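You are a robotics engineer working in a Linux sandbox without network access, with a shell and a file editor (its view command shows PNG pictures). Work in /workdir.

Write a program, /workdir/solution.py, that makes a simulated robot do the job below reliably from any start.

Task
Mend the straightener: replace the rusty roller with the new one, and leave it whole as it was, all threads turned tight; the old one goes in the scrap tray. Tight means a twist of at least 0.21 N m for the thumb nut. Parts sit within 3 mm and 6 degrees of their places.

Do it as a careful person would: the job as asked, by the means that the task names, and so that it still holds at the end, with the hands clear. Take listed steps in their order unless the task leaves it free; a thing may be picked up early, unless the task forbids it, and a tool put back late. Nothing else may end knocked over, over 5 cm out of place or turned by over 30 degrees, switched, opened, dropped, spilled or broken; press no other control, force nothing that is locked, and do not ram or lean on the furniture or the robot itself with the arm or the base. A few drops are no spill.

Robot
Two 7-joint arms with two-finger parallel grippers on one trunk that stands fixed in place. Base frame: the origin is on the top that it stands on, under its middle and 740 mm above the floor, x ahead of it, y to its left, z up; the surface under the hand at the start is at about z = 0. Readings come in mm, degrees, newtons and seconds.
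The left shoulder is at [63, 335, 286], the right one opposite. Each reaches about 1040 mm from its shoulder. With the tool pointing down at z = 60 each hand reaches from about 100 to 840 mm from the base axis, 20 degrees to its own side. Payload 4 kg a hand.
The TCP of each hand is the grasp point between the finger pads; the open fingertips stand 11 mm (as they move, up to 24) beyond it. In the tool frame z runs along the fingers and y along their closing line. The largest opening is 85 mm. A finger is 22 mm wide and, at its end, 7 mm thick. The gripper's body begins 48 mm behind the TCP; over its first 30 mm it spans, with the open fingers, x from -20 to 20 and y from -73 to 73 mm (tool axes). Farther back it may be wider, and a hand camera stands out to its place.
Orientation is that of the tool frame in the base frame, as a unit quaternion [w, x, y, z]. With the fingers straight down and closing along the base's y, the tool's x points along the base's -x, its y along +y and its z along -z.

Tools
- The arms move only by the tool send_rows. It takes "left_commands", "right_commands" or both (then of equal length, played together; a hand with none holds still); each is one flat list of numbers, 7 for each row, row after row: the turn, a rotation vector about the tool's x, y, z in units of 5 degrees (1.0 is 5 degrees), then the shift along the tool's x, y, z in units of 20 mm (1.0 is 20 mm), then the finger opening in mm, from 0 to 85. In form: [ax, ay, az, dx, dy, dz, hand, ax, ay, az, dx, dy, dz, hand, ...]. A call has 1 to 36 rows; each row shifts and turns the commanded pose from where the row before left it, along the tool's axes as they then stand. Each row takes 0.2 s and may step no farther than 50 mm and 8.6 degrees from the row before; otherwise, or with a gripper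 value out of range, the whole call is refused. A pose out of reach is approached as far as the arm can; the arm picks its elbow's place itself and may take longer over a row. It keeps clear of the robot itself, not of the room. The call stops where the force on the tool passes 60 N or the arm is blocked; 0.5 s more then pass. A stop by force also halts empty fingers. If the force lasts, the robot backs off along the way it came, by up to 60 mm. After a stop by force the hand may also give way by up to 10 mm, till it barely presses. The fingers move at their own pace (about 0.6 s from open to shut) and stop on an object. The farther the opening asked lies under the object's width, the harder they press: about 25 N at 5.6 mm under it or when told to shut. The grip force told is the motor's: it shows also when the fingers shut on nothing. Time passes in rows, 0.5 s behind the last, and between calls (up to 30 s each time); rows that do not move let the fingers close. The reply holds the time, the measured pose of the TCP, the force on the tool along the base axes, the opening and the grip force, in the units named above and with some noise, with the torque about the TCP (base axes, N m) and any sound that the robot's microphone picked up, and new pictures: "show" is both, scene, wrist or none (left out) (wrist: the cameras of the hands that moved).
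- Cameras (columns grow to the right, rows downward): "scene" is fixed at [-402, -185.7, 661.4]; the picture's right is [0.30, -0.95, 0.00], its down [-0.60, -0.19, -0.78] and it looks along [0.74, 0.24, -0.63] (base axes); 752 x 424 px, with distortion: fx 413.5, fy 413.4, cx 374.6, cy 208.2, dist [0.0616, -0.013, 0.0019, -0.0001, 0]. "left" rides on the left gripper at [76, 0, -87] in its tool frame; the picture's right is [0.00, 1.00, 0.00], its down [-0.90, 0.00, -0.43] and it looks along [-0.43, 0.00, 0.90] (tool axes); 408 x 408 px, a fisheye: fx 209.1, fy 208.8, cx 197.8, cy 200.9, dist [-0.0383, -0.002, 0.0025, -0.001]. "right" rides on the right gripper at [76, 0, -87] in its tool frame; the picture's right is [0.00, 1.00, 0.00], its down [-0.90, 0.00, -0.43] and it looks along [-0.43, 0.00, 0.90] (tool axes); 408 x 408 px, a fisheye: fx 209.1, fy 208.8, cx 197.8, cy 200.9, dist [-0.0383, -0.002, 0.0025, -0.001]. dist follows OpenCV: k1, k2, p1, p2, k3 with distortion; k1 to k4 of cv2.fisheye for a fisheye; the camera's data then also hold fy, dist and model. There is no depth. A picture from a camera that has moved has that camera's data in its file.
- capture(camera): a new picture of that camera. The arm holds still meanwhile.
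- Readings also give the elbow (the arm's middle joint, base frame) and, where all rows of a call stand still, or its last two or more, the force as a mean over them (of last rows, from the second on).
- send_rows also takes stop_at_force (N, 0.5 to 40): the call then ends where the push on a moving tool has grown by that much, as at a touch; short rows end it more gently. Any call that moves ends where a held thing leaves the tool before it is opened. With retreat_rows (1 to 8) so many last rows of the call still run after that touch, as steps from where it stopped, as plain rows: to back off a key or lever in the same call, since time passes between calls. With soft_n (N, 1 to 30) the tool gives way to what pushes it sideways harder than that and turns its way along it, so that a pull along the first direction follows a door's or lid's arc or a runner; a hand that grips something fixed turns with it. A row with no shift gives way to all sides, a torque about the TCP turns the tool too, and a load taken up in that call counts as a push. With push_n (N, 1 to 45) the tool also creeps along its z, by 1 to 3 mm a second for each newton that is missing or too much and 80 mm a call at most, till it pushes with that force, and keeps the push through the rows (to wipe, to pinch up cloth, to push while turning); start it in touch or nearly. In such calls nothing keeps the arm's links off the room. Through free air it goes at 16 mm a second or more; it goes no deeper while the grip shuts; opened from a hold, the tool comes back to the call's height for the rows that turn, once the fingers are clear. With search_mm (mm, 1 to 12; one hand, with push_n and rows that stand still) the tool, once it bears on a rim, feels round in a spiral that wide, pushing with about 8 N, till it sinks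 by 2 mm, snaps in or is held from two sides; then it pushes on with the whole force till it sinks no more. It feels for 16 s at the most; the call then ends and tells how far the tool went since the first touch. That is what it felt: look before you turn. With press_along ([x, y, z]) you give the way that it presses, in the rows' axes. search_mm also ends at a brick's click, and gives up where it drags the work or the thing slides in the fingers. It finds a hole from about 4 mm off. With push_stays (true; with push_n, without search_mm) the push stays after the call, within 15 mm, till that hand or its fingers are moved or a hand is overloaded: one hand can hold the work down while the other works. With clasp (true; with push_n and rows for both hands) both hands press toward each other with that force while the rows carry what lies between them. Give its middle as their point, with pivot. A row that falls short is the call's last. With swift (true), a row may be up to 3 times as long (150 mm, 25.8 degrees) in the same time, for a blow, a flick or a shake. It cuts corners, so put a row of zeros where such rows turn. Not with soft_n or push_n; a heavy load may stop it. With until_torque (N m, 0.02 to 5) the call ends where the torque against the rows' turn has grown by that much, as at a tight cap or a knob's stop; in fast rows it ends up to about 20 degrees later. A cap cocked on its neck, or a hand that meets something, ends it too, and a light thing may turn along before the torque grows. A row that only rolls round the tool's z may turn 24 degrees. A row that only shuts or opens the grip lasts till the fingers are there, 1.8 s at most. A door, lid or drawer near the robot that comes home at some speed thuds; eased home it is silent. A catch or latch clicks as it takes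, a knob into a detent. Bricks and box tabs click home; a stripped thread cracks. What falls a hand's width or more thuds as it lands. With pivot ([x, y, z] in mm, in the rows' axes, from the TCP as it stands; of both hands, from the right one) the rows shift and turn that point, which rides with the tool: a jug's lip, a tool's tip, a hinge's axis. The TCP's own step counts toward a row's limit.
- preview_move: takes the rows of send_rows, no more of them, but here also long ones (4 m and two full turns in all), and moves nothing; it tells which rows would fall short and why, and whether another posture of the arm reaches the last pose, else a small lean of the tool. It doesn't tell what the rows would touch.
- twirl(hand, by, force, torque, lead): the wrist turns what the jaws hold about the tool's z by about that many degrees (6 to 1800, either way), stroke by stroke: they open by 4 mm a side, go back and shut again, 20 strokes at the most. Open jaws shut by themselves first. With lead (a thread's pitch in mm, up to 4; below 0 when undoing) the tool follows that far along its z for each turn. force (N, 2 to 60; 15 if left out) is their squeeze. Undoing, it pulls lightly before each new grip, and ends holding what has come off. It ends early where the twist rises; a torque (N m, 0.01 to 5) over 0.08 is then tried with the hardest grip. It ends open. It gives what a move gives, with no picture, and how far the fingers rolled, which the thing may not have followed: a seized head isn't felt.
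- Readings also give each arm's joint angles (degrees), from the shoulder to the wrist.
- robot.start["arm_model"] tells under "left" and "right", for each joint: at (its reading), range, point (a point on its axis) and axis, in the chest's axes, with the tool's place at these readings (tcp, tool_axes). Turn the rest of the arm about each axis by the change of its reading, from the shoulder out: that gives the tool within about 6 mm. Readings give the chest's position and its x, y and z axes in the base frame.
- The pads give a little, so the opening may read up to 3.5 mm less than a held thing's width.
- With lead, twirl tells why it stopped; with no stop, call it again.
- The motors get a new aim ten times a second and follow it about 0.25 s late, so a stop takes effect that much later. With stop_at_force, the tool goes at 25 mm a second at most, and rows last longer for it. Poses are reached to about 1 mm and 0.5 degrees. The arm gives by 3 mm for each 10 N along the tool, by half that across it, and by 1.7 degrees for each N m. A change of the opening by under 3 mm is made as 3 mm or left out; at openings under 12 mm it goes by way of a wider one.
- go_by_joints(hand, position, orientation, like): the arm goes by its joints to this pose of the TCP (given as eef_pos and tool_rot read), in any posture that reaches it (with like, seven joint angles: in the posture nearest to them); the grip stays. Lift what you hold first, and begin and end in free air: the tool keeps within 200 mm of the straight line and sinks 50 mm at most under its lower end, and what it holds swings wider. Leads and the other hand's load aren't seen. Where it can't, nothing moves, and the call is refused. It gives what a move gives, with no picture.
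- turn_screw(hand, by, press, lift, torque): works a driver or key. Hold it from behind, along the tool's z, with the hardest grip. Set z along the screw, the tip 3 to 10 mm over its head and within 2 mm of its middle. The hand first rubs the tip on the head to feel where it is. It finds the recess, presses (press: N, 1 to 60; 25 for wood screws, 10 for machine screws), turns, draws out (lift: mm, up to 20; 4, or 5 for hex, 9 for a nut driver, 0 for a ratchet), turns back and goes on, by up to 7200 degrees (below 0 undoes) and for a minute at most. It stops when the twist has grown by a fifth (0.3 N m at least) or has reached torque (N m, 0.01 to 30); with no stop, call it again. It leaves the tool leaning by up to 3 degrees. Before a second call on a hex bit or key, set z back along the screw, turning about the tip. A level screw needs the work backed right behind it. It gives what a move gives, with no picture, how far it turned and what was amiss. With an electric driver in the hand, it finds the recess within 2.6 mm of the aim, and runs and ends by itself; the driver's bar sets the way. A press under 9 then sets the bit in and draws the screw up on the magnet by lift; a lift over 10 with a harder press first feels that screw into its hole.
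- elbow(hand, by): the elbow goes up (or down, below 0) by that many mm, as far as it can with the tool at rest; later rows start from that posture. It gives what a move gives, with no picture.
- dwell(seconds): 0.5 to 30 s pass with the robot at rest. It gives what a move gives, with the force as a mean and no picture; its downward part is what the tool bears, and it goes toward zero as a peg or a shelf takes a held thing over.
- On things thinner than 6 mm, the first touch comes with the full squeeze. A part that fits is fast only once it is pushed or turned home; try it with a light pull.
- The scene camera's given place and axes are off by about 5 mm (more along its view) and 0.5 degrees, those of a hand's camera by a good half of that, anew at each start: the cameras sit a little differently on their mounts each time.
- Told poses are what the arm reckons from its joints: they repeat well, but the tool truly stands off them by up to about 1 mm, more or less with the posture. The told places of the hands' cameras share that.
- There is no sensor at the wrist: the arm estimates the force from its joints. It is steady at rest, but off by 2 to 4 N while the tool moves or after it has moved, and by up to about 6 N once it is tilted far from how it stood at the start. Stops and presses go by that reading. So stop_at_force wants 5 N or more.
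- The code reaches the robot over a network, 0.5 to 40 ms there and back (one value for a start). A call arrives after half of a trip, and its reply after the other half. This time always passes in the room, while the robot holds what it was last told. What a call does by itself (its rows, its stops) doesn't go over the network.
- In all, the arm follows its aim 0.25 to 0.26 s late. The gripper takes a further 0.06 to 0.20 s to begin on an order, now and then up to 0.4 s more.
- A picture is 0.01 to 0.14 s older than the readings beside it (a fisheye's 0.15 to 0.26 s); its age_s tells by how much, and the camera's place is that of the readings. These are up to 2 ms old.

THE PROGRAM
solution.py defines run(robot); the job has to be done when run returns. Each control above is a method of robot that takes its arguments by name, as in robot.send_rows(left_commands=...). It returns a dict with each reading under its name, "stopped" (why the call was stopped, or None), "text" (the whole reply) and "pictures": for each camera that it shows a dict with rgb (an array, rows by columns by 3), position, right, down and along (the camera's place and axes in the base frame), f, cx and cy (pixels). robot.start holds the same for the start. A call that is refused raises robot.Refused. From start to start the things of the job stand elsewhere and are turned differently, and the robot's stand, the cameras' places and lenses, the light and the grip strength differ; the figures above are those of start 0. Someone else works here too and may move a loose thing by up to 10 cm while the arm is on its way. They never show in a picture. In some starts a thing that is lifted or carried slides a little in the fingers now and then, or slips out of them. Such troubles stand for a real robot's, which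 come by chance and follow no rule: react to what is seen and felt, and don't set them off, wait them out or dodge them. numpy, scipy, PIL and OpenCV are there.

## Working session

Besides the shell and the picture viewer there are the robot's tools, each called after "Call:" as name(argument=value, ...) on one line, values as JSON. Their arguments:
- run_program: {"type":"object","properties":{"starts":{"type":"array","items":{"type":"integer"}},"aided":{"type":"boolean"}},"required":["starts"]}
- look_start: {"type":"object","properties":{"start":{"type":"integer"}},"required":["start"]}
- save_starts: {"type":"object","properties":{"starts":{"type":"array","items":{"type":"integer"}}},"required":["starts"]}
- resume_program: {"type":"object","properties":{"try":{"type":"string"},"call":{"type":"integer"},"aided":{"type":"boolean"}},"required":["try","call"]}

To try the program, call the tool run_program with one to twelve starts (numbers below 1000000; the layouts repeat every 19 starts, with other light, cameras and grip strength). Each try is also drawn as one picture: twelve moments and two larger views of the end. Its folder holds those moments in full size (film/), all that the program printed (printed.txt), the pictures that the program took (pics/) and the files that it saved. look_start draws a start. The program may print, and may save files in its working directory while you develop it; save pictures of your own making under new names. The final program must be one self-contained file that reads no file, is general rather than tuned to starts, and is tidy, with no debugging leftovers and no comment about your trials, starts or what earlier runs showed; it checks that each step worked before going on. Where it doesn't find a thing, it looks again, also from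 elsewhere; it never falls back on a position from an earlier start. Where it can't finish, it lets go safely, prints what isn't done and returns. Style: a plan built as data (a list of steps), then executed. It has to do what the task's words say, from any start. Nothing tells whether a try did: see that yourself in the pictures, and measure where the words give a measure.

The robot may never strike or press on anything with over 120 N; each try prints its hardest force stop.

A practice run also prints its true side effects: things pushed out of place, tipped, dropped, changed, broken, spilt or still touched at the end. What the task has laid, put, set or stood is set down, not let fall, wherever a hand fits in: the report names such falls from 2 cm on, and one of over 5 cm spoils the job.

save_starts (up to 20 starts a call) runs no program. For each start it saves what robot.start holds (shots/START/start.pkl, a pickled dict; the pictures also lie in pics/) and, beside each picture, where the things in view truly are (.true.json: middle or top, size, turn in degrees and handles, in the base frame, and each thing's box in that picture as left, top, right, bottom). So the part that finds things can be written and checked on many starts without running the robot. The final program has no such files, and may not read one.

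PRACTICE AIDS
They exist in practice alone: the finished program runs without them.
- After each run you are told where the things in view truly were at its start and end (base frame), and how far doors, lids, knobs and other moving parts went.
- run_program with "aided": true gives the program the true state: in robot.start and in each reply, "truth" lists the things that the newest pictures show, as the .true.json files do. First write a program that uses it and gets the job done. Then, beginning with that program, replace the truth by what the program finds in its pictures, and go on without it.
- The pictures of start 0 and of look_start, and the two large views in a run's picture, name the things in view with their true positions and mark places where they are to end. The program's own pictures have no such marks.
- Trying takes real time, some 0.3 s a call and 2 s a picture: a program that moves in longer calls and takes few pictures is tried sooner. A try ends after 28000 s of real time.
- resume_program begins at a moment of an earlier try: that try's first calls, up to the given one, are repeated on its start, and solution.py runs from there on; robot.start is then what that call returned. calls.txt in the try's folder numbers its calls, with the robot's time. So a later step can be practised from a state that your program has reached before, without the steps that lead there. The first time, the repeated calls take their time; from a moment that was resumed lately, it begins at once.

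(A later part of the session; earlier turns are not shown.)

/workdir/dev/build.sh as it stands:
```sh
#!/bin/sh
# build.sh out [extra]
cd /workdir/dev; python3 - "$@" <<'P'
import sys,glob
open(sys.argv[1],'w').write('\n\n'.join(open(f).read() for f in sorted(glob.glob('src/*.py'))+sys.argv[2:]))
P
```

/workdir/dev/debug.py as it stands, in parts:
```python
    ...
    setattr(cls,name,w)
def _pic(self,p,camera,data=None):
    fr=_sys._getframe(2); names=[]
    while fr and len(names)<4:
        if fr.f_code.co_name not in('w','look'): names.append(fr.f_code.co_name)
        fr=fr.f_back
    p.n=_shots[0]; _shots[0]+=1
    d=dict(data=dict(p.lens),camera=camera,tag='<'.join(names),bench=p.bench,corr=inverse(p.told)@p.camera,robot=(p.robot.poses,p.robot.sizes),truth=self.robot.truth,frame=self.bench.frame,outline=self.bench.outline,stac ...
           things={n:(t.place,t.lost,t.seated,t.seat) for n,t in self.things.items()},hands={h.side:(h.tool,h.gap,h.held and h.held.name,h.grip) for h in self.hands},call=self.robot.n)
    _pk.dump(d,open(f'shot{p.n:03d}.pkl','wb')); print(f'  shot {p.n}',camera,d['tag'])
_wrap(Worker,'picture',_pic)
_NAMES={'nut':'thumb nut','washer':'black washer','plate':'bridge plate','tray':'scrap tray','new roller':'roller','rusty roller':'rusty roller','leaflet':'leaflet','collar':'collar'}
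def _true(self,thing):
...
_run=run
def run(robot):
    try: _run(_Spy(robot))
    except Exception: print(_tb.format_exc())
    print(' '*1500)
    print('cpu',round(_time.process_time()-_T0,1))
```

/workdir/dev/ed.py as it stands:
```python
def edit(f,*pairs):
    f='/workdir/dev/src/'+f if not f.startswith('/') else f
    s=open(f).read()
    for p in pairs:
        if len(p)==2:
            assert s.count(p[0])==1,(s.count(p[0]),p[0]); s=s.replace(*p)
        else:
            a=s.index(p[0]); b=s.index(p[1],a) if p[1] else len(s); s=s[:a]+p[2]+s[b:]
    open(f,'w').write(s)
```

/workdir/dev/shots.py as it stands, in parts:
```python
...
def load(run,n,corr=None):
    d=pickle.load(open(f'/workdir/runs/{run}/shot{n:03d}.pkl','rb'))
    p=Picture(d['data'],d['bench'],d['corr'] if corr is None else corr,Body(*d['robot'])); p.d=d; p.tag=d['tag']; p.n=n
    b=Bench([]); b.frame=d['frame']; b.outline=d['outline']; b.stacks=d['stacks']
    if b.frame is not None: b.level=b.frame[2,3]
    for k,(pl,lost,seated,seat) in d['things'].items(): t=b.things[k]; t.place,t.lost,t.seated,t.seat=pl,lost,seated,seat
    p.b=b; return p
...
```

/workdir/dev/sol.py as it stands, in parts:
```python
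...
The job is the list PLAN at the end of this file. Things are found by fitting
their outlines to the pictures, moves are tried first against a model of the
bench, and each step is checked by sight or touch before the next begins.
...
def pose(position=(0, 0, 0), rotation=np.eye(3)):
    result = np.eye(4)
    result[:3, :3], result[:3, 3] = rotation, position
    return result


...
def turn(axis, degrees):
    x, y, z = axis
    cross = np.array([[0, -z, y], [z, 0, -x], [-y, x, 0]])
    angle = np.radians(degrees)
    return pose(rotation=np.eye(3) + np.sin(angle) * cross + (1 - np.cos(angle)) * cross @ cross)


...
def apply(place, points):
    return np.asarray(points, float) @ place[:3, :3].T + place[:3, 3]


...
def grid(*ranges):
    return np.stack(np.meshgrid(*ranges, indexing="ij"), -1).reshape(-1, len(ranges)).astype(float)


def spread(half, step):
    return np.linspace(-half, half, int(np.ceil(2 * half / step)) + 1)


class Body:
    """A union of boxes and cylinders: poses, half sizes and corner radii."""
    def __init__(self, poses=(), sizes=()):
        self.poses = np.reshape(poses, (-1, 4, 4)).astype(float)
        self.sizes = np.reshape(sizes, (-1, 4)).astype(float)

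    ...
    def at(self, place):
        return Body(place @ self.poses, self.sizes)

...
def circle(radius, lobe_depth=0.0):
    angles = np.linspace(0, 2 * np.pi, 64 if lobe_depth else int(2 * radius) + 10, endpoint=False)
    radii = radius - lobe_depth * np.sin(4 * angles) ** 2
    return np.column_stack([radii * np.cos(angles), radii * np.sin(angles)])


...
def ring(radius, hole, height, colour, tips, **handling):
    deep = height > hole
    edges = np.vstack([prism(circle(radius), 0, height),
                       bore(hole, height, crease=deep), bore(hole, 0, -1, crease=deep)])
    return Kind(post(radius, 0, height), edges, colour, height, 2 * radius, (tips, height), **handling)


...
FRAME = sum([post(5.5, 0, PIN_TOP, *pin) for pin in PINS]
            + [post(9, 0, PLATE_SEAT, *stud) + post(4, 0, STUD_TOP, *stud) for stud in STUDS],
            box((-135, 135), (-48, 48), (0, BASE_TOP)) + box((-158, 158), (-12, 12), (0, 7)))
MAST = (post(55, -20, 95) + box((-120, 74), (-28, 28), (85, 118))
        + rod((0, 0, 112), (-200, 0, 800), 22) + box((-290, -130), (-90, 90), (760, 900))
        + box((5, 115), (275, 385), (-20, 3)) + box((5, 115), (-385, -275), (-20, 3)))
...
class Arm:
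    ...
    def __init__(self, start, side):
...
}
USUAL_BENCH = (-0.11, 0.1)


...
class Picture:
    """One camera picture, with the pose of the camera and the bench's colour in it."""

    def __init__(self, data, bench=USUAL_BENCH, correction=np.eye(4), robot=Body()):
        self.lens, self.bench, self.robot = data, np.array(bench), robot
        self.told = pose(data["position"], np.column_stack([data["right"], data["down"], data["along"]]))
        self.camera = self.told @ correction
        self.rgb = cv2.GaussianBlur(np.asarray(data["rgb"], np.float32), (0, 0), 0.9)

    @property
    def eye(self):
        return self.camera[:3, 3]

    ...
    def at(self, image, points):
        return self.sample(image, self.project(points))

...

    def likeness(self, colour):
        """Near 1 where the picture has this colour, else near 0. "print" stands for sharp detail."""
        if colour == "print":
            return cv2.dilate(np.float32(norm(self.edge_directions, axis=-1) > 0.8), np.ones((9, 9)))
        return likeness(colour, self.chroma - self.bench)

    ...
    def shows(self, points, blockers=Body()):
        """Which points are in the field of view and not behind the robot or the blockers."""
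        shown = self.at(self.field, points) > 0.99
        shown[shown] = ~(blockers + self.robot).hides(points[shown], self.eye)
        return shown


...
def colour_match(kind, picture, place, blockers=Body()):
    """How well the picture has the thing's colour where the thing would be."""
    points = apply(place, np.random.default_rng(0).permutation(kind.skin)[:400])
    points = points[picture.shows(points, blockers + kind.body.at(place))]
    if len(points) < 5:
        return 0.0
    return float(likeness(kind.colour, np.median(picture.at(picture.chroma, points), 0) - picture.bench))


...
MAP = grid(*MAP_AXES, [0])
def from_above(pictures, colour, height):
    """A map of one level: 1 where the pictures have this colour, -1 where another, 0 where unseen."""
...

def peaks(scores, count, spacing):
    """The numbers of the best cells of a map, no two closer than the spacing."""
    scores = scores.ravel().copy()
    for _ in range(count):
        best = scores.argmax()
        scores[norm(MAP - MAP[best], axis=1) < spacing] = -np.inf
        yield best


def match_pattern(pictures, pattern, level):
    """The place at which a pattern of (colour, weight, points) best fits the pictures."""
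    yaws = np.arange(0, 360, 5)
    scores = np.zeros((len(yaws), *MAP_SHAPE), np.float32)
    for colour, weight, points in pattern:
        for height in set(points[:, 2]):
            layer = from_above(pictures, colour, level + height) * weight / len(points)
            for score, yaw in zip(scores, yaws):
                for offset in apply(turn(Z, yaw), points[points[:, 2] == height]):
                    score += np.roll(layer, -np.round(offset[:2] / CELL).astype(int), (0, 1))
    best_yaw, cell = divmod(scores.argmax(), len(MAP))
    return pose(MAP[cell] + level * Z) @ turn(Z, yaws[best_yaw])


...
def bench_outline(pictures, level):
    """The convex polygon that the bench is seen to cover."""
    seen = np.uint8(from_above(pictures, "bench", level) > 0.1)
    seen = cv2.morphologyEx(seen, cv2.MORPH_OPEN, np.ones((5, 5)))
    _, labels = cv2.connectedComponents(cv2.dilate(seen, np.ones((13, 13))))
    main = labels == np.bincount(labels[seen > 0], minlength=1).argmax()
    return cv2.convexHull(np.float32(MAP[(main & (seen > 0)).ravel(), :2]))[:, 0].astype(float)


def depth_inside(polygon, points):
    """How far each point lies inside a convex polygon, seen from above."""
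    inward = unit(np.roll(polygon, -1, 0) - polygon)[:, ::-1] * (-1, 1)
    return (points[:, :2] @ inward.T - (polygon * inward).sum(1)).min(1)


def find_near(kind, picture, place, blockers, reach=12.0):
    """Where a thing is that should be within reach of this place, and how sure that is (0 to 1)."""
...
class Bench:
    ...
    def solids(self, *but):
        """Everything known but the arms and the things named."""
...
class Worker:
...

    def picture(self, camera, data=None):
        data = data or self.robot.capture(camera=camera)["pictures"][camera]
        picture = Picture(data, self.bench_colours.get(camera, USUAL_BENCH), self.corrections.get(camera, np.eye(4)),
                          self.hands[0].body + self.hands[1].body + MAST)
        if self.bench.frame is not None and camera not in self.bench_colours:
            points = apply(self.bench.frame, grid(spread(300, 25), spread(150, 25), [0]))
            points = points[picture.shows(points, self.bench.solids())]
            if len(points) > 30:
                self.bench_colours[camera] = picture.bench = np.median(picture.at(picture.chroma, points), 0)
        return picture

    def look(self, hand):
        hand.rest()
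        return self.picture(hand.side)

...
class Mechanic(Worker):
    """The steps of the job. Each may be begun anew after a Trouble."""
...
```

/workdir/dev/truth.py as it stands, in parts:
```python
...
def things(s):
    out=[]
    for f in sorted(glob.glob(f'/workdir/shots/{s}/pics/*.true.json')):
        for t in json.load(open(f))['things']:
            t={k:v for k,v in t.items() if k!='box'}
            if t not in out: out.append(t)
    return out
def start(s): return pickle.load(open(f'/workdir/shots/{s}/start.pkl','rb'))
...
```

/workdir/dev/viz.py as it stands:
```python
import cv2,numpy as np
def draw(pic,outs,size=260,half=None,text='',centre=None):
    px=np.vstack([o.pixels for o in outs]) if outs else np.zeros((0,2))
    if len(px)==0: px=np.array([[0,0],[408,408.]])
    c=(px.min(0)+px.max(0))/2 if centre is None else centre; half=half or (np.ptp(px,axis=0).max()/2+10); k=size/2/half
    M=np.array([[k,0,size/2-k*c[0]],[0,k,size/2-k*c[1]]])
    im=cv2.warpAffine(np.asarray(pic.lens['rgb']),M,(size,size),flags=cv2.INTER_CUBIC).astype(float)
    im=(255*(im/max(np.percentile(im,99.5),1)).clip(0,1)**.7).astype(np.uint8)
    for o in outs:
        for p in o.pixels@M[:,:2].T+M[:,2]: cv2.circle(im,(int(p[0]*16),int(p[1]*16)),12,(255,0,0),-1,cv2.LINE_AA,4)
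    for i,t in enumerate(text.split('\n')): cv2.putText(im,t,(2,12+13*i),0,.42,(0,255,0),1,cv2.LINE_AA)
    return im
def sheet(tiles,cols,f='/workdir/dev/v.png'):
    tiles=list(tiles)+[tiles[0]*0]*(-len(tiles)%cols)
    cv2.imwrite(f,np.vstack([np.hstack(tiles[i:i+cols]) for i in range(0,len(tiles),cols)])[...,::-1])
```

View /workdir/dev/v.png

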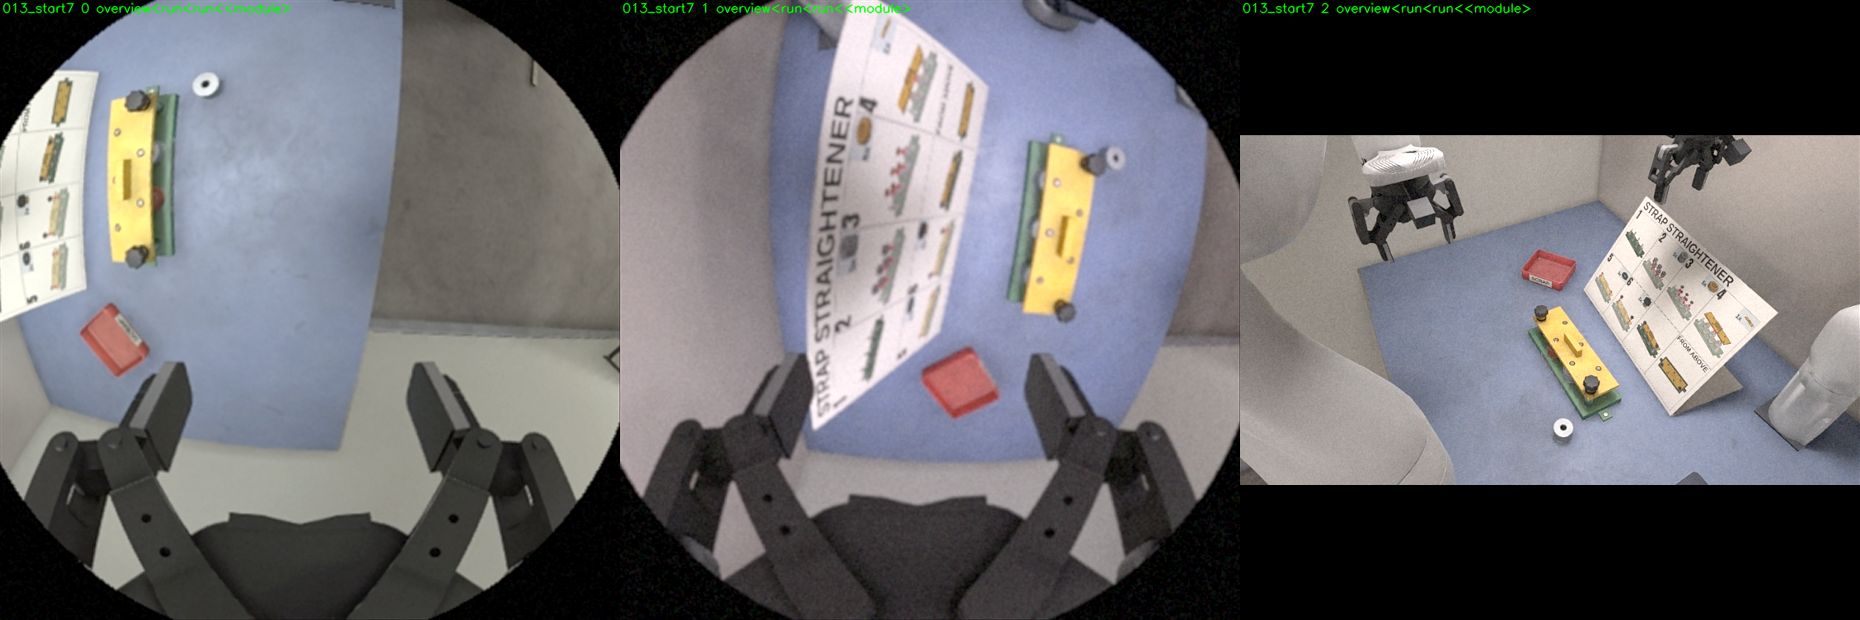

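```bash
cd /workdir/dev && cat > f3.py <<'E'
from sol import *; import truth,sys
from viz import sheet
np.set_printoptions(suppress=True,linewidth=200,precision=2)
class R: pass
def bench_colour(p):
    pts=grid(np.arange(100,700,15),np.arange(-350,351,15),[0])
    c=p.at(p.chroma,pts[p.at(p.clear,pts)>0.99]); blue=c@(-1,1)
    return np.median(c[blue>np.percentile(blue,90)-0.17],0)
tiles=[]
for s in range(38):
    r=R(); r.start=truth.start(s); m=Mechanic(r)
    P=[m.picture(c,r.start['pictures'][c]) for c in('left','right','scene')]
    T={t['name']:t for t in truth.things(s)}['bridge plate']
    F=pose([*T['centre'][:2],-4])@turn(Z,T['yaw']); out=[]
    for p in P:
        pts=apply(F,grid(spread(300,25),spread(150,25),[0])); pts=pts[p.shows(pts,FRAME.at(F))]
        ref=np.median(p.at(p.chroma,pts),0); p.bench=bench_colour(p); out+=[p.bench,p.bench-ref]
    mm=np.max([from_above([p],'bench',-4) for p in P],0)
    seen=cv2.morphologyEx(np.uint8(mm>0.1),cv2.MORPH_OPEN,np.ones((5,5)))
    _, labels = cv2.connectedComponents(cv2.dilate(seen, np.ones((13, 13))))
    main = labels == np.bincount(labels[seen > 0], minlength=1).argmax()
    H=cv2.convexHull(np.float32(MAP[(main & (seen > 0)).ravel(), :2]))[:, 0].astype(float)
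    im=np.dstack([(mm*100+128).astype(np.uint8)]*3); cv2.polylines(im,[((H-[-400,-1000])/8)[:,::-1].astype(np.int32)],True,(255,0,0)); cv2.putText(im,str(s),(2,12),0,.4,(0,255,0))
    for q in (F[:2,3],(63,335),(63,-335),(0,0)): cv2.circle(im,tuple(((np.array(q)-[-400,-1000])/8)[::-1].astype(int).tolist()),2,(0,0,255),-1)
    tiles.append(im[:,10:-10]); print(s,*out,depth_inside(H,F[None,:3,3]).round())
sheet(tiles,8)
E
python3 f3.py
```

```text
0 [-0.31  0.12] [-0.02  0.02] [-0.17  0.07] [-0.02  0.01] [-0.22  0.13] [-0.02  0.02] [311.]
1 [-0.18  0.08] [-0.    0.01] [-0.09  0.22] [-0.01  0.01] [-0.01  0.17] [-0.01  0.01] [389.]
2 [-0.07  0.12] [-0.    0.01] [-0.1   0.16] [-0.    0.01] [-0.03  0.14] [-0.  0.] [379.]
3 [-0.13  0.12] [-0.01  0.02] [-0.14  0.16] [-0.02  0.01] [-0.21  0.17] [-0.02  0.02] [332.]
4 [-0.11  0.1 ] [-0.01  0.  ] [-0.    0.06] [-0.01  0.01] [-0.1   0.11] [-0.01  0.  ] [283.]
5 [-0.15  0.06] [-0.01  0.  ] [-0.18  0.11] [-0.  0.] [-0.18  0.05] [-0.  0.] [386.]
6 [-0.15  0.04] [-0.01  0.01] [-0.08  0.1 ] [-0.    0.01] [-0.06  0.21] [-0. -0.] [389.]
7 [-0.09  0.17] [-0.    0.01] [-0.06  0.3 ] [-0.01  0.02] [-0.05  0.17] [-0.  0.] [363.]
8 [-0.1   0.07] [-0.  0.] [-0.14  0.05] [-0.01  0.01] [-0.09  0.07] [-0.  0.] [388.]
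9 [-0.07  0.24] [-0.01  0.02] [-0.06  0.18] [-0.    0.01] [-0.05  0.27] [-0.01  0.01] [359.]
10 [-0.11  0.17] [-0.  0.] [-0.15  0.03] [-0.  0.] [-0.16  0.07] [-0.01  0.  ] [347.]
11 [-0.18  0.07] [-0.02  0.01] [-0.17  0.09] [-0.01  0.01] [-0.2   0.13] [-0.  0.] [267.]
12 [-0.08  0.08] [0. 0.] [-0.1   0.11] [-0.  0.] [-0.09  0.17] [-0.    0.01] [392.]
13 [-0.19  0.14] [-0.    0.01] [-0.09  0.12] [-0.01  0.01] [-0.09  0.15] [-0.01  0.01] [400.]
14 [-0.16  0.19] [-0.01  0.  ] [-0.09  0.05] [-0.01  0.01] [-0.22  0.09] [-0.01  0.01] [286.]
15 [-0.27  0.04] [-0.01  0.01] [-0.14  0.09] [-0.02  0.01] [-0.22  0.09] [-0.02  0.01] [356.]
16 [-0.11  0.19] [-0.02  0.02] [-0.16  0.12] [-0.01  0.01] [-0.14  0.04] [-0.01  0.01] [385.]
17 [-0.25  0.09] [-0.01  0.01] [-0.2   0.08] [-0.01  0.01] [-0.1   0.09] [-0.02  0.01] [401.]
18 [-0.09  0.18] [-0.01  0.  ] [-0.24  0.13] [-0.01  0.  ] [-0.2   0.14] [-0.  0.] [389.]
19 [-0.1   0.15] [-0.01  0.01] [-0.15  0.08] [-0.01  0.  ] [-0.2   0.01] [-0.  0.] [326.]
20 [-0.14  0.04] [-0.01  0.01] [-0.2   0.07] [-0.01  0.01] [-0.04  0.08] [-0.01  0.  ] [388.]
21 [-0.1   0.08] [-0.    0.01] [-0.12  0.09] [-0.  0.] [-0.2   0.13] [-0. -0.] [343.]
22 [-0.1  -0.04] [-0.01  0.  ] [-0.11  0.08] [-0.01  0.  ] [-0.16  0.08] [-0.01  0.  ] [392.]
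23 [-0.12  0.15] [-0.01  0.03] [-0.01  0.26] [-0.    0.01] [-0.17  0.13] [-0.01  0.01] [328.]
24 [-0.06  0.21] [-0.  0.] [-0.15  0.11] [-0.01  0.  ] [-0.11  0.18] [-0.  0.] [390.]
25 [-0.11  0.16] [-0.01  0.01] [-0.13  0.09] [-0.    0.01] [-0.18  0.06] [-0.01  0.01] [307.]
26 [-0.14  0.15] [-0.01  0.01] [-0.06  0.12] [-0.02  0.02] [-0.14  0.11] [-0.01  0.01] [454.]
27 [-0.04  0.1 ] [-0.01  0.01] [-0.17  0.11] [-0.01  0.01] [-0.12  0.16] [-0.01  0.01] [388.]
28 [-0.04  0.19] [-0.01  0.02] [-0.02  0.21] [-0.    0.01] [-0.09  0.19] [-0.    0.01] [387.]
29 [-0.11  0.07] [-0.  0.] [-0.15  0.04] [-0.  0.] [-0.16 -0.01] [-0.01  0.01] [311.]
30 [-0.15  0.08] [-0.02  0.03] [-0.05  0.07] [-0.  0.] [-0.15  0.07] [-0.  0.] [303.]
31 [-0.1   0.05] [-0.01  0.  ] [-0.21  0.12] [-0.01  0.  ] [-0.25  0.1 ] [-0.02  0.  ] [300.]
32 [-0.16  0.08] [-0.02  0.01] [-0.09  0.1 ] [-0.01  0.01] [-0.12  0.14] [-0.01  0.  ] [384.]
33 [-0.16  0.04] [-0.01  0.  ] [-0.05  0.1 ] [-0.01  0.01] [-0.11  0.09] [-0.  0.] [390.]
34 [-0.11  0.05] [-0.01  0.01] [-0.09  0.21] [-0.01  0.02] [-0.15  0.17] [-0.    0.01] [369.]
35 [-0.2   0.03] [-0.01  0.01] [-0.26  0.06] [-0.01  0.  ] [-0.18  0.07] [-0.02  0.01] [141.]
36 [-0.07  0.12] [-0.    0.01] [-0.18  0.09] [-0.    0.01] [-0.04  0.06] [-0.01  0.01] [418.]
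37 [-0.11  0.07] [-0.01  0.  ] [-0.11 -0.01] [-0.  0.] [-0.17  0.02] [-0.01  0.  ] [389.]
```

View /workdir/dev/v.png

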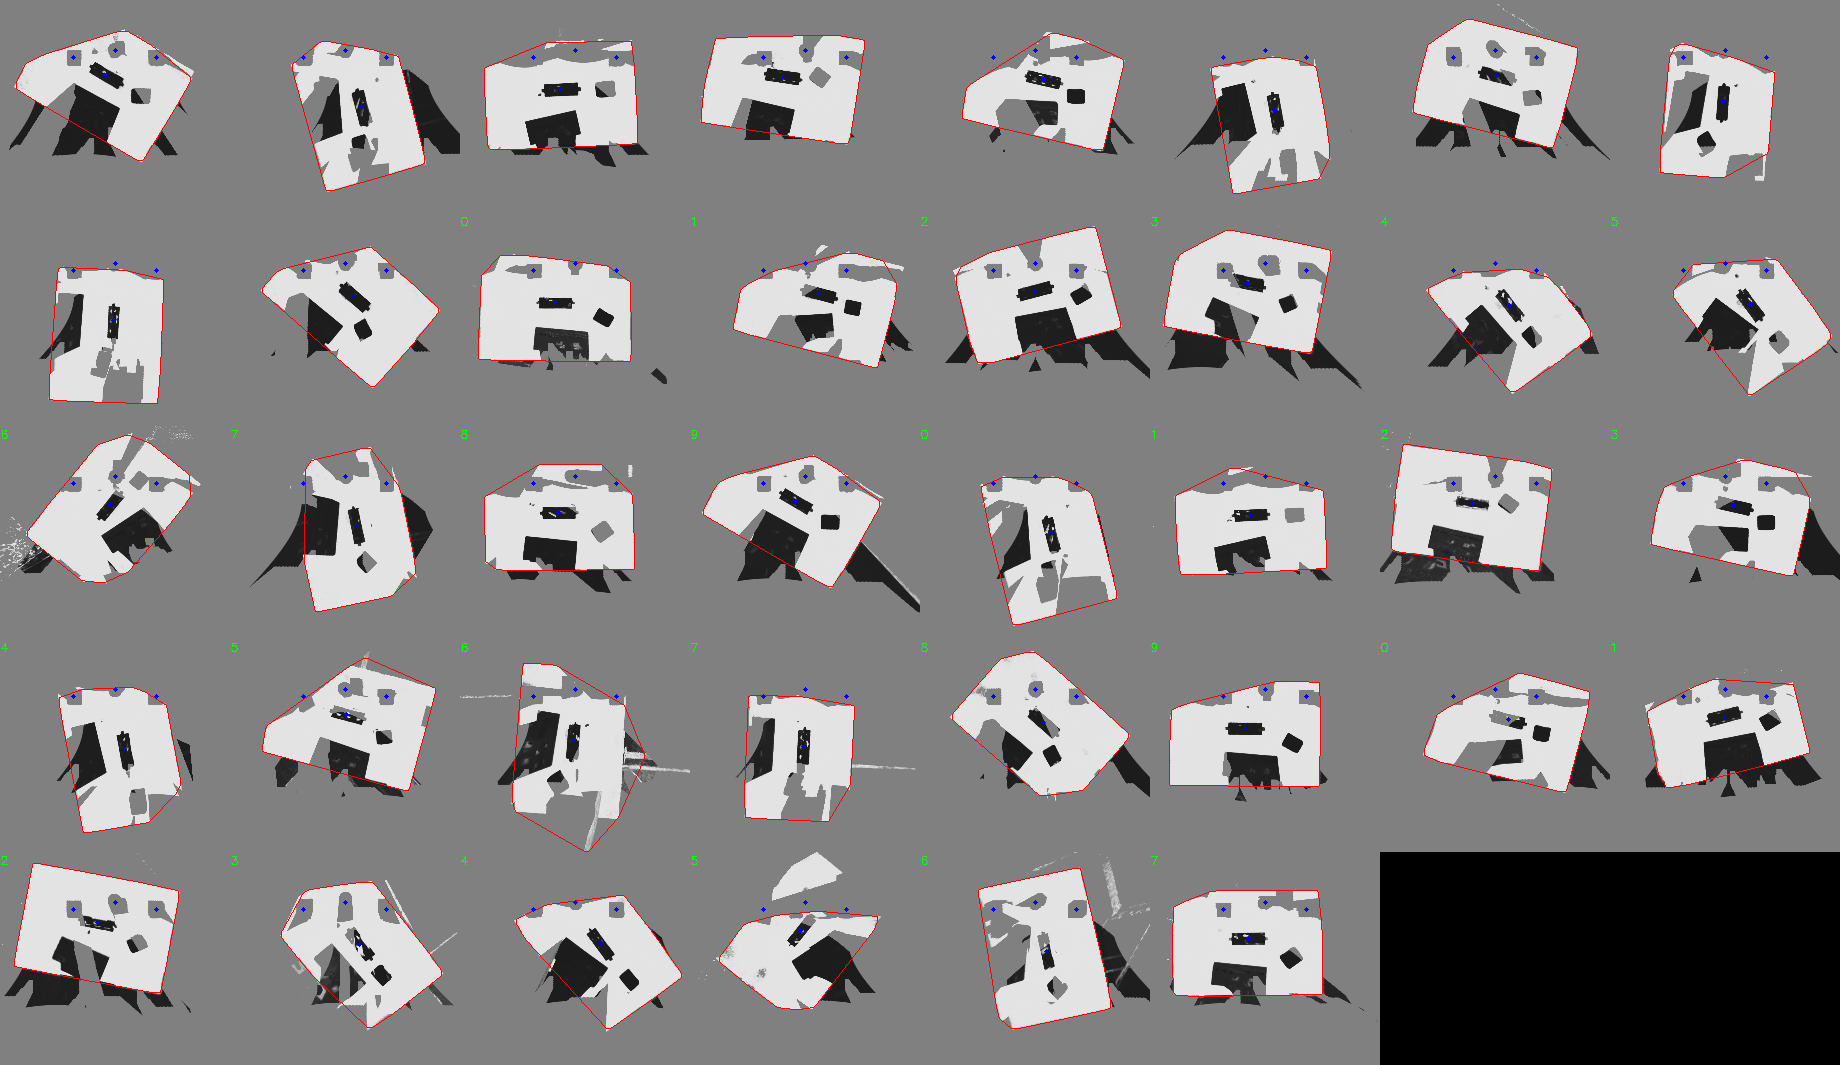

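```bash
cd /workdir/dev && cat > e.py <<'E'
from ed import edit
edit('30_vision.py',
('''USUAL_BENCH = (-0.11, 0.1)
''',''),
('''    def __init__(self, data, bench=USUAL_BENCH, correction=np.eye(4), robot=Body()):
        self.lens, self.bench, self.robot = data, np.array(bench), robot
''','''    def __init__(self, data, bench, correction, robot):
        self.lens, self.robot = data, robot
'''),
('''(0, 0), 0.9)
''','''(0, 0), 0.9)
        self.bench = self.bluest_ahead() if bench is None else bench
'''),
('''    def likeness(self, colour):''','''    def bluest_ahead(self):
        """The colour of the bluest part of what lies before the robot, which is the bench."""
        points = grid(np.arange(100, 700, 15), spread(350, 15), [0])
        colours = self.at(self.chroma, points[self.at(self.clear, points) > 0.99])
        blueness = colours @ (-1, 1)
        return np.median(colours[blueness > np.percentile(blueness, 90) - 0.17], 0)

    def likeness(self, colour):'''),
('''    return float(likeness(kind.colour, np.median(picture.at(picture.chroma, points), 0) - picture.bench))''',
'''    inner = 0.75 * points + 0.25 * apply(place, kind.height / 2 * Z)
    return float(likeness(kind.colour, np.median(picture.at(picture.chroma, inner), 0) - picture.bench))'''))
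edit('40_finding.py',
('def peaks(','def match_pattern',''),
('''    """The convex polygon that the bench is seen to cover."""
    seen = np.uint8(from_above(pictures, "bench", level) > 0.1)
''','''    """The convex polygon round the robot's feet and what is seen of the bench."""
    seen = np.uint8(np.max([from_above([picture], "bench", level) for picture in pictures], 0) > 0.3)
'''),
('''    return cv2.convexHull(np.float32(MAP[(main & (seen > 0)).ravel(), :2]))[:, 0].astype(float)''',
'''    points = np.vstack([MAP[(main & (seen > 0)).ravel(), :2], [(-60, 0), (0, -390), (0, 390)]])
    return cv2.convexHull(np.float32(points))[:, 0].astype(float)'''))
edit('70_job.py',
('    def picture(','    def look(','''    def picture(self, camera):
        picture = Picture(self.robot.capture(camera=camera)["pictures"][camera], self.bench_colours.get(camera),
                          self.corrections.get(camera, np.eye(4)), self.hands[0].body + self.hands[1].body + MAST)
        self.bench_colours[camera] = picture.bench
        return picture

'''))
E
python3 e.py; ./build.sh sol.py; cat > t.py <<'E'
from shots import *
p=load('013_start13',14); b=p.b; t=b.things['first washer']
for r in (12,11.7,11.4,11,10.7):
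  for h in (5,4.5,4):
    k=ring(r,5.3,h,'black',tips=.8); x,q=find_near(k,p,t.place,b.solids(t)); print(r,h,x[:3,3]-t.place[:3,3],round(q,2),end=' | ')
  print()
print([t for t in p.d['truth'] if 'washer' in t['name']],t.place[:3,3])
E
python3 t.py;  python3 show.py size=600 013_start13 14:firstw 14
```

```text
12 5 [ 0.15 -0.24  0.  ] 0.91 | 12 4.5 [ 0.12 -0.12  0.  ] 0.92 | 12 4 [0.09 0.02 0.  ] 0.92 | 
11.7 5 [ 0.19 -0.27  0.  ] 0.93 | 11.7 4.5 [ 0.14 -0.13  0.  ] 0.93 | 11.7 4 [0.09 0.01 0.  ] 0.92 | 
11.4 5 [ 0.22 -0.31  0.  ] 0.92 | 11.4 4.5 [ 0.16 -0.17  0.  ] 0.91 | 11.4 4 [ 0.1  -0.01  0.  ] 0.9 | 
11 5 [ 0.26 -0.35  0.  ] 0.85 | 11 4.5 [ 0.2  -0.21  0.  ] 0.8 | 11 4 [ 0.12 -0.05  0.  ] 0.73 | 
10.7 5 [ 0.27 -0.4   0.  ] 0.67 | 10.7 4.5 [ 0.2  -0.24  0.  ] 0.59 | 10.7 4 [ 0.11 -0.07  0.  ] 0.51 | 
[{'name': 'black washer', 'centre': [166.0, -29.0, 63.0], 'size': [24.0, 24.0, 5.0], 'yaw': -101.0, 'tilt': 0, 'foot_top_z': [61.0, 66.0]}, {'name': 'black washer', 'centre': [124.0, -250.0, 63.0], 'size': [24.0, 24.0, 5.0], 'yaw': -101.0, 'tilt': 0, 'foot_top_z': [61.0, 66.0]}] [165.87 -29.88  61.1 ]
```

View /workdir/dev/v.png

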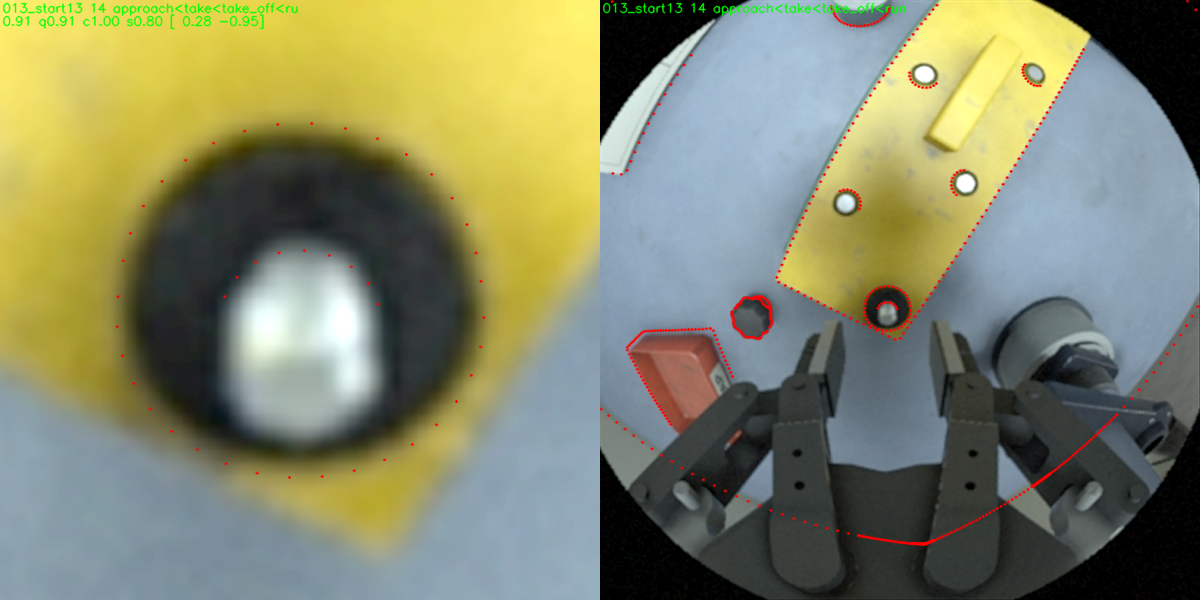

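```bash
cd /workdir/dev && python3 - <<'E'
from ed import edit
edit('/workdir/dev/debug.py',("def _pic(self,p,camera,data=None):","def _pic(self,p,camera):"),
("call=self.robot.n)","call=self.robot.n,readings={k:v for k,v in self.hands[0].readings.items() if k.startswith(('left_','right_'))},reserved=(self.bench.reserved.poses,self.bench.reserved.sizes))"),
("def run(robot):\n","def run(robot):\n    _pk.dump({k:v for k,v in robot.start.items() if k!='pictures'},open('start0.pkl','wb'))\n"))
E
./build.sh ../solution.py debug.py
```

```text
(no output)
```

Call:
run_program(starts=[7,13], aided=true)

```text
start 7: the program ran to its end; ended at 441 s after 226 calls; force stops 0; side effects: none; picture: runs/014_start7/film.png
truly, at the start (base frame, mm): roller middle [488.0, -43.0, 31.0], turned 176.0 degrees; roller middle [414.0, -38.0, 31.0], turned 176.0 degrees; roller middle [340.0, -32.0, 31.0], turned 176.0 degrees; roller middle [282.0, 95.0, 11.0], turned -90.0 degrees; roller middle [380.0, 9.0, 31.0], turned 176.0 degrees; bridge plate middle [415.0, -16.0, 72.0], turned 176.0 degrees; black washer middle [529.0, -2.0, 66.0], turned 176.0 degrees; black washer middle [305.0, 14.0, 66.0], turned 176.0 degrees; thumb nut middle [529.0, -2.0, 84.0], turned -174.0 degrees; thumb nut middle [305.0, 14.0, 85.0], turned 103.0 degrees; rusty roller middle [454.0, 3.0, 31.0], turned 176.0 degrees; scrap top [721.0, -143.0, 0.0], turned -148.0 degrees; leaflet middle [387.0, -250.0, 128.0], turned 171.0 degrees
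truly, at the end (base frame, mm): roller middle [488.0, -43.0, 31.0], turned 176.0 degrees; bronze collar middle [488.0, -43.0, 50.0], turned 176.0 degrees; roller middle [414.0, -38.0, 31.0], turned 176.0 degrees; bronze collar middle [414.0, -38.0, 50.0], turned 176.0 degrees; roller middle [340.0, -32.0, 31.0], turned 176.0 degrees; bronze collar middle [340.0, -32.0, 50.0], turned 176.0 degrees; roller middle [454.0, 4.0, 31.0], turned -164.0 degrees; bronze collar middle [432.0, 184.0, 0.0], turned -124.0 degrees; roller middle [380.0, 9.0, 31.0], turned 176.0 degrees; bronze collar middle [380.0, 9.0, 50.0], turned 176.0 degrees; bridge plate middle [481.0, 96.0, 13.0], turned 176.0 degrees; black washer middle [512.0, -120.0, -2.0], turned -154.0 degrees; black washer middle [201.0, 128.0, -2.0], turned -123.0 degrees; thumb nut middle [591.0, -80.0, 10.0], turned -106.0 degrees; thumb nut middle [217.0, 31.0, 10.0], turned 128.0 degrees; rusty roller middle [722.0, -145.0, 15.0], turned -167.0 degrees
 -47] 
  #223 438.4 r se feel<lower_onto_seat [454.2, 3.4, 47.5] [-1.2, -0.4, -0.5] 0.17 39.5 [40, 45, 0, 91, 0, 44, -47] {'stopped': "stopped in row 34 (right hand): touch"}
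    short -0.00
  #224 440.4 r se release<fit [453.9, 2.8, 109.5] [-1.4, 0.4, -2.3] 0.01 54.0 [40, 40, 0, 88, 0, 53, -47] 
  shot 42 right release<fit<run<run
    near steel moved [-0.06  1.02  0.  ] sure 0.45
    sight new roller False [454.63   2.68  15.9 ] err [ 0.63 -1.32 -0.1 ] tilt 0
Traceback (most recent call last):
  File "solution.py", line 1617, in run
    try: _run(_Spy(robot))
         ~~~~^^^^^^^^^^^^^
  File "solution.py", line 1550, in run
    action(mechanic, *arguments)
    ~~~~~~^^^^^^^^^^^^^^^^^^^^^^
  File "solution.py", line 1474, in fit
    self.release(hand, thing.seat)
    ~~~~~~~~~~~~^^^^^^^^^^^^^^^^^^
  File "solution.py", line 1219, in release
    raise Trouble(f"the {thing.name} did not stay where it was put")
<run_path>.Trouble: the new roller did not stay where it was put

                                                                                                                                                                                                                                                                                                                                                                                                                                                                                                                                                                                                                                                                                                                                                                                                                                                                                                                                                                                                                                                                                                                                                                                                                                                                                                                                                                                                                                                                                                                                                            
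cpu 20.3

start 13: the program ran to its end; ended at 423 s after 164 calls; force stops 0; side effects: st nut1 is still touched; picture: runs/014_start13/film.png
truly, at the start (base frame, mm): roller middle [202.0, -75.0, 28.0], turned -101.0 degrees; roller middle [188.0, -148.0, 28.0], turned -101.0 degrees; roller middle [174.0, -220.0, 28.0], turned -101.0 degrees; roller middle [246.0, -214.0, 8.0], turned 102.0 degrees; roller middle [138.0, -176.0, 28.0], turned -101.0 degrees; bridge plate middle [166.0, -144.0, 70.0], turned -101.0 degrees; black washer middle [166.0, -29.0, 63.0], turned -101.0 degrees; black washer middle [124.0, -250.0, 63.0], turned -101.0 degrees; thumb nut middle [166.0, -29.0, 81.0], turned -137.0 degrees; thumb nut middle [124.0, -250.0, 80.0], turned -101.0 degrees; rusty roller middle [152.0, -103.0, 28.0], turned -101.0 degrees; scrap top [328.0, 166.0, -3.0], turned -67.0 degrees; leaflet middle [434.0, -276.0, 126.0], turned -114.0 degrees; scrap tray middle [328.0, 166.0, 11.0], turned -67.0 degrees
truly, at the end (base frame, mm): roller middle [202.0, -75.0, 28.0], turned -101.0 degrees; roller middle [188.0, -148.0, 28.0], turned -101.0 degrees; roller middle [174.0, -220.0, 28.0], turned -101.0 degrees; roller middle [246.0, -214.0, 8.0], turned 102.0 degrees; roller middle [138.0, -176.0, 28.0], turned -101.0 degrees; bridge plate middle [167.0, -144.0, 70.0], turned -101.0 degrees; black washer middle [280.0, -64.0, -4.0], turned -56.0 degrees; black washer middle [123.0, -250.0, 64.0], turned -101.0 degrees; thumb nut middle [248.0, 40.0, 7.0], turned -55.0 degrees; thumb nut middle [120.0, -250.0, 82.0], turned 20.0 degrees; rusty roller middle [152.0, -103.0, 28.0], turned -101.0 degrees; scrap top [328.0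, 166.0, -3.0], turned -67.0 degrees; leaflet middle [434.0, -276.0, 126.0], turned -114.0 degrees
  #161 412.3 l se unscrew<run [128.1, -237.4, 110.9] [-8.0, 2.4, -0.5] 0.24 32.8 [83, 42, 3, 84, -8, 48, -152] 
  #162 416.6 l se grip_anew<unscrew [135.9, -248.0, 110.8] [-1.0, -9.4, 2.1] 0.22 32.3 [68, 49, -19, 71, 7, 62, -86] 
  #163 419.3 l se unscrew<run [134.3, -239.5, 112.1] [-2.0, -1.0, -0.9] 0.35 32.3 [83, 41, 3, 84, -8, 48, -152] 
  #164 423.5 l se grip_anew<unscrew [138.6, -249.2, 118.9] [1.5, -6.9, 13.0] 0.4 24.8 [68, 48, -19, 71, 6, 62, -85] 
Traceback (most recent call last):
  File "solution.py", line 1617, in run
    try: _run(_Spy(robot))
         ~~~~^^^^^^^^^^^^^
  File "solution.py", line 1550, in run
    action(mechanic, *arguments)
    ~~~~~~^^^^^^^^^^^^^^^^^^^^^^
  File "solution.py", line 1400, in unscrew
    self.grip_anew(hand, nut, start, sweep)
    ~~~~~~~~~~~~~~^^^^^^^^^^^^^^^^^^^^^^^^^
  File "solution.py", line 1409, in grip_anew
    raise Trouble(f"the {nut.name} is gone from its stud")
<run_path>.Trouble: the second nut is gone from its stud

                                                                                                                                                                                                                                                                                                                                                                                                                                                                                                                                                                                                                                                                                                                                                                                                                                                                                                                                                                                                                                                                                                                                                                                                                                                                                                                                                               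                                                                                                                                                                                             
cpu 12.1
```

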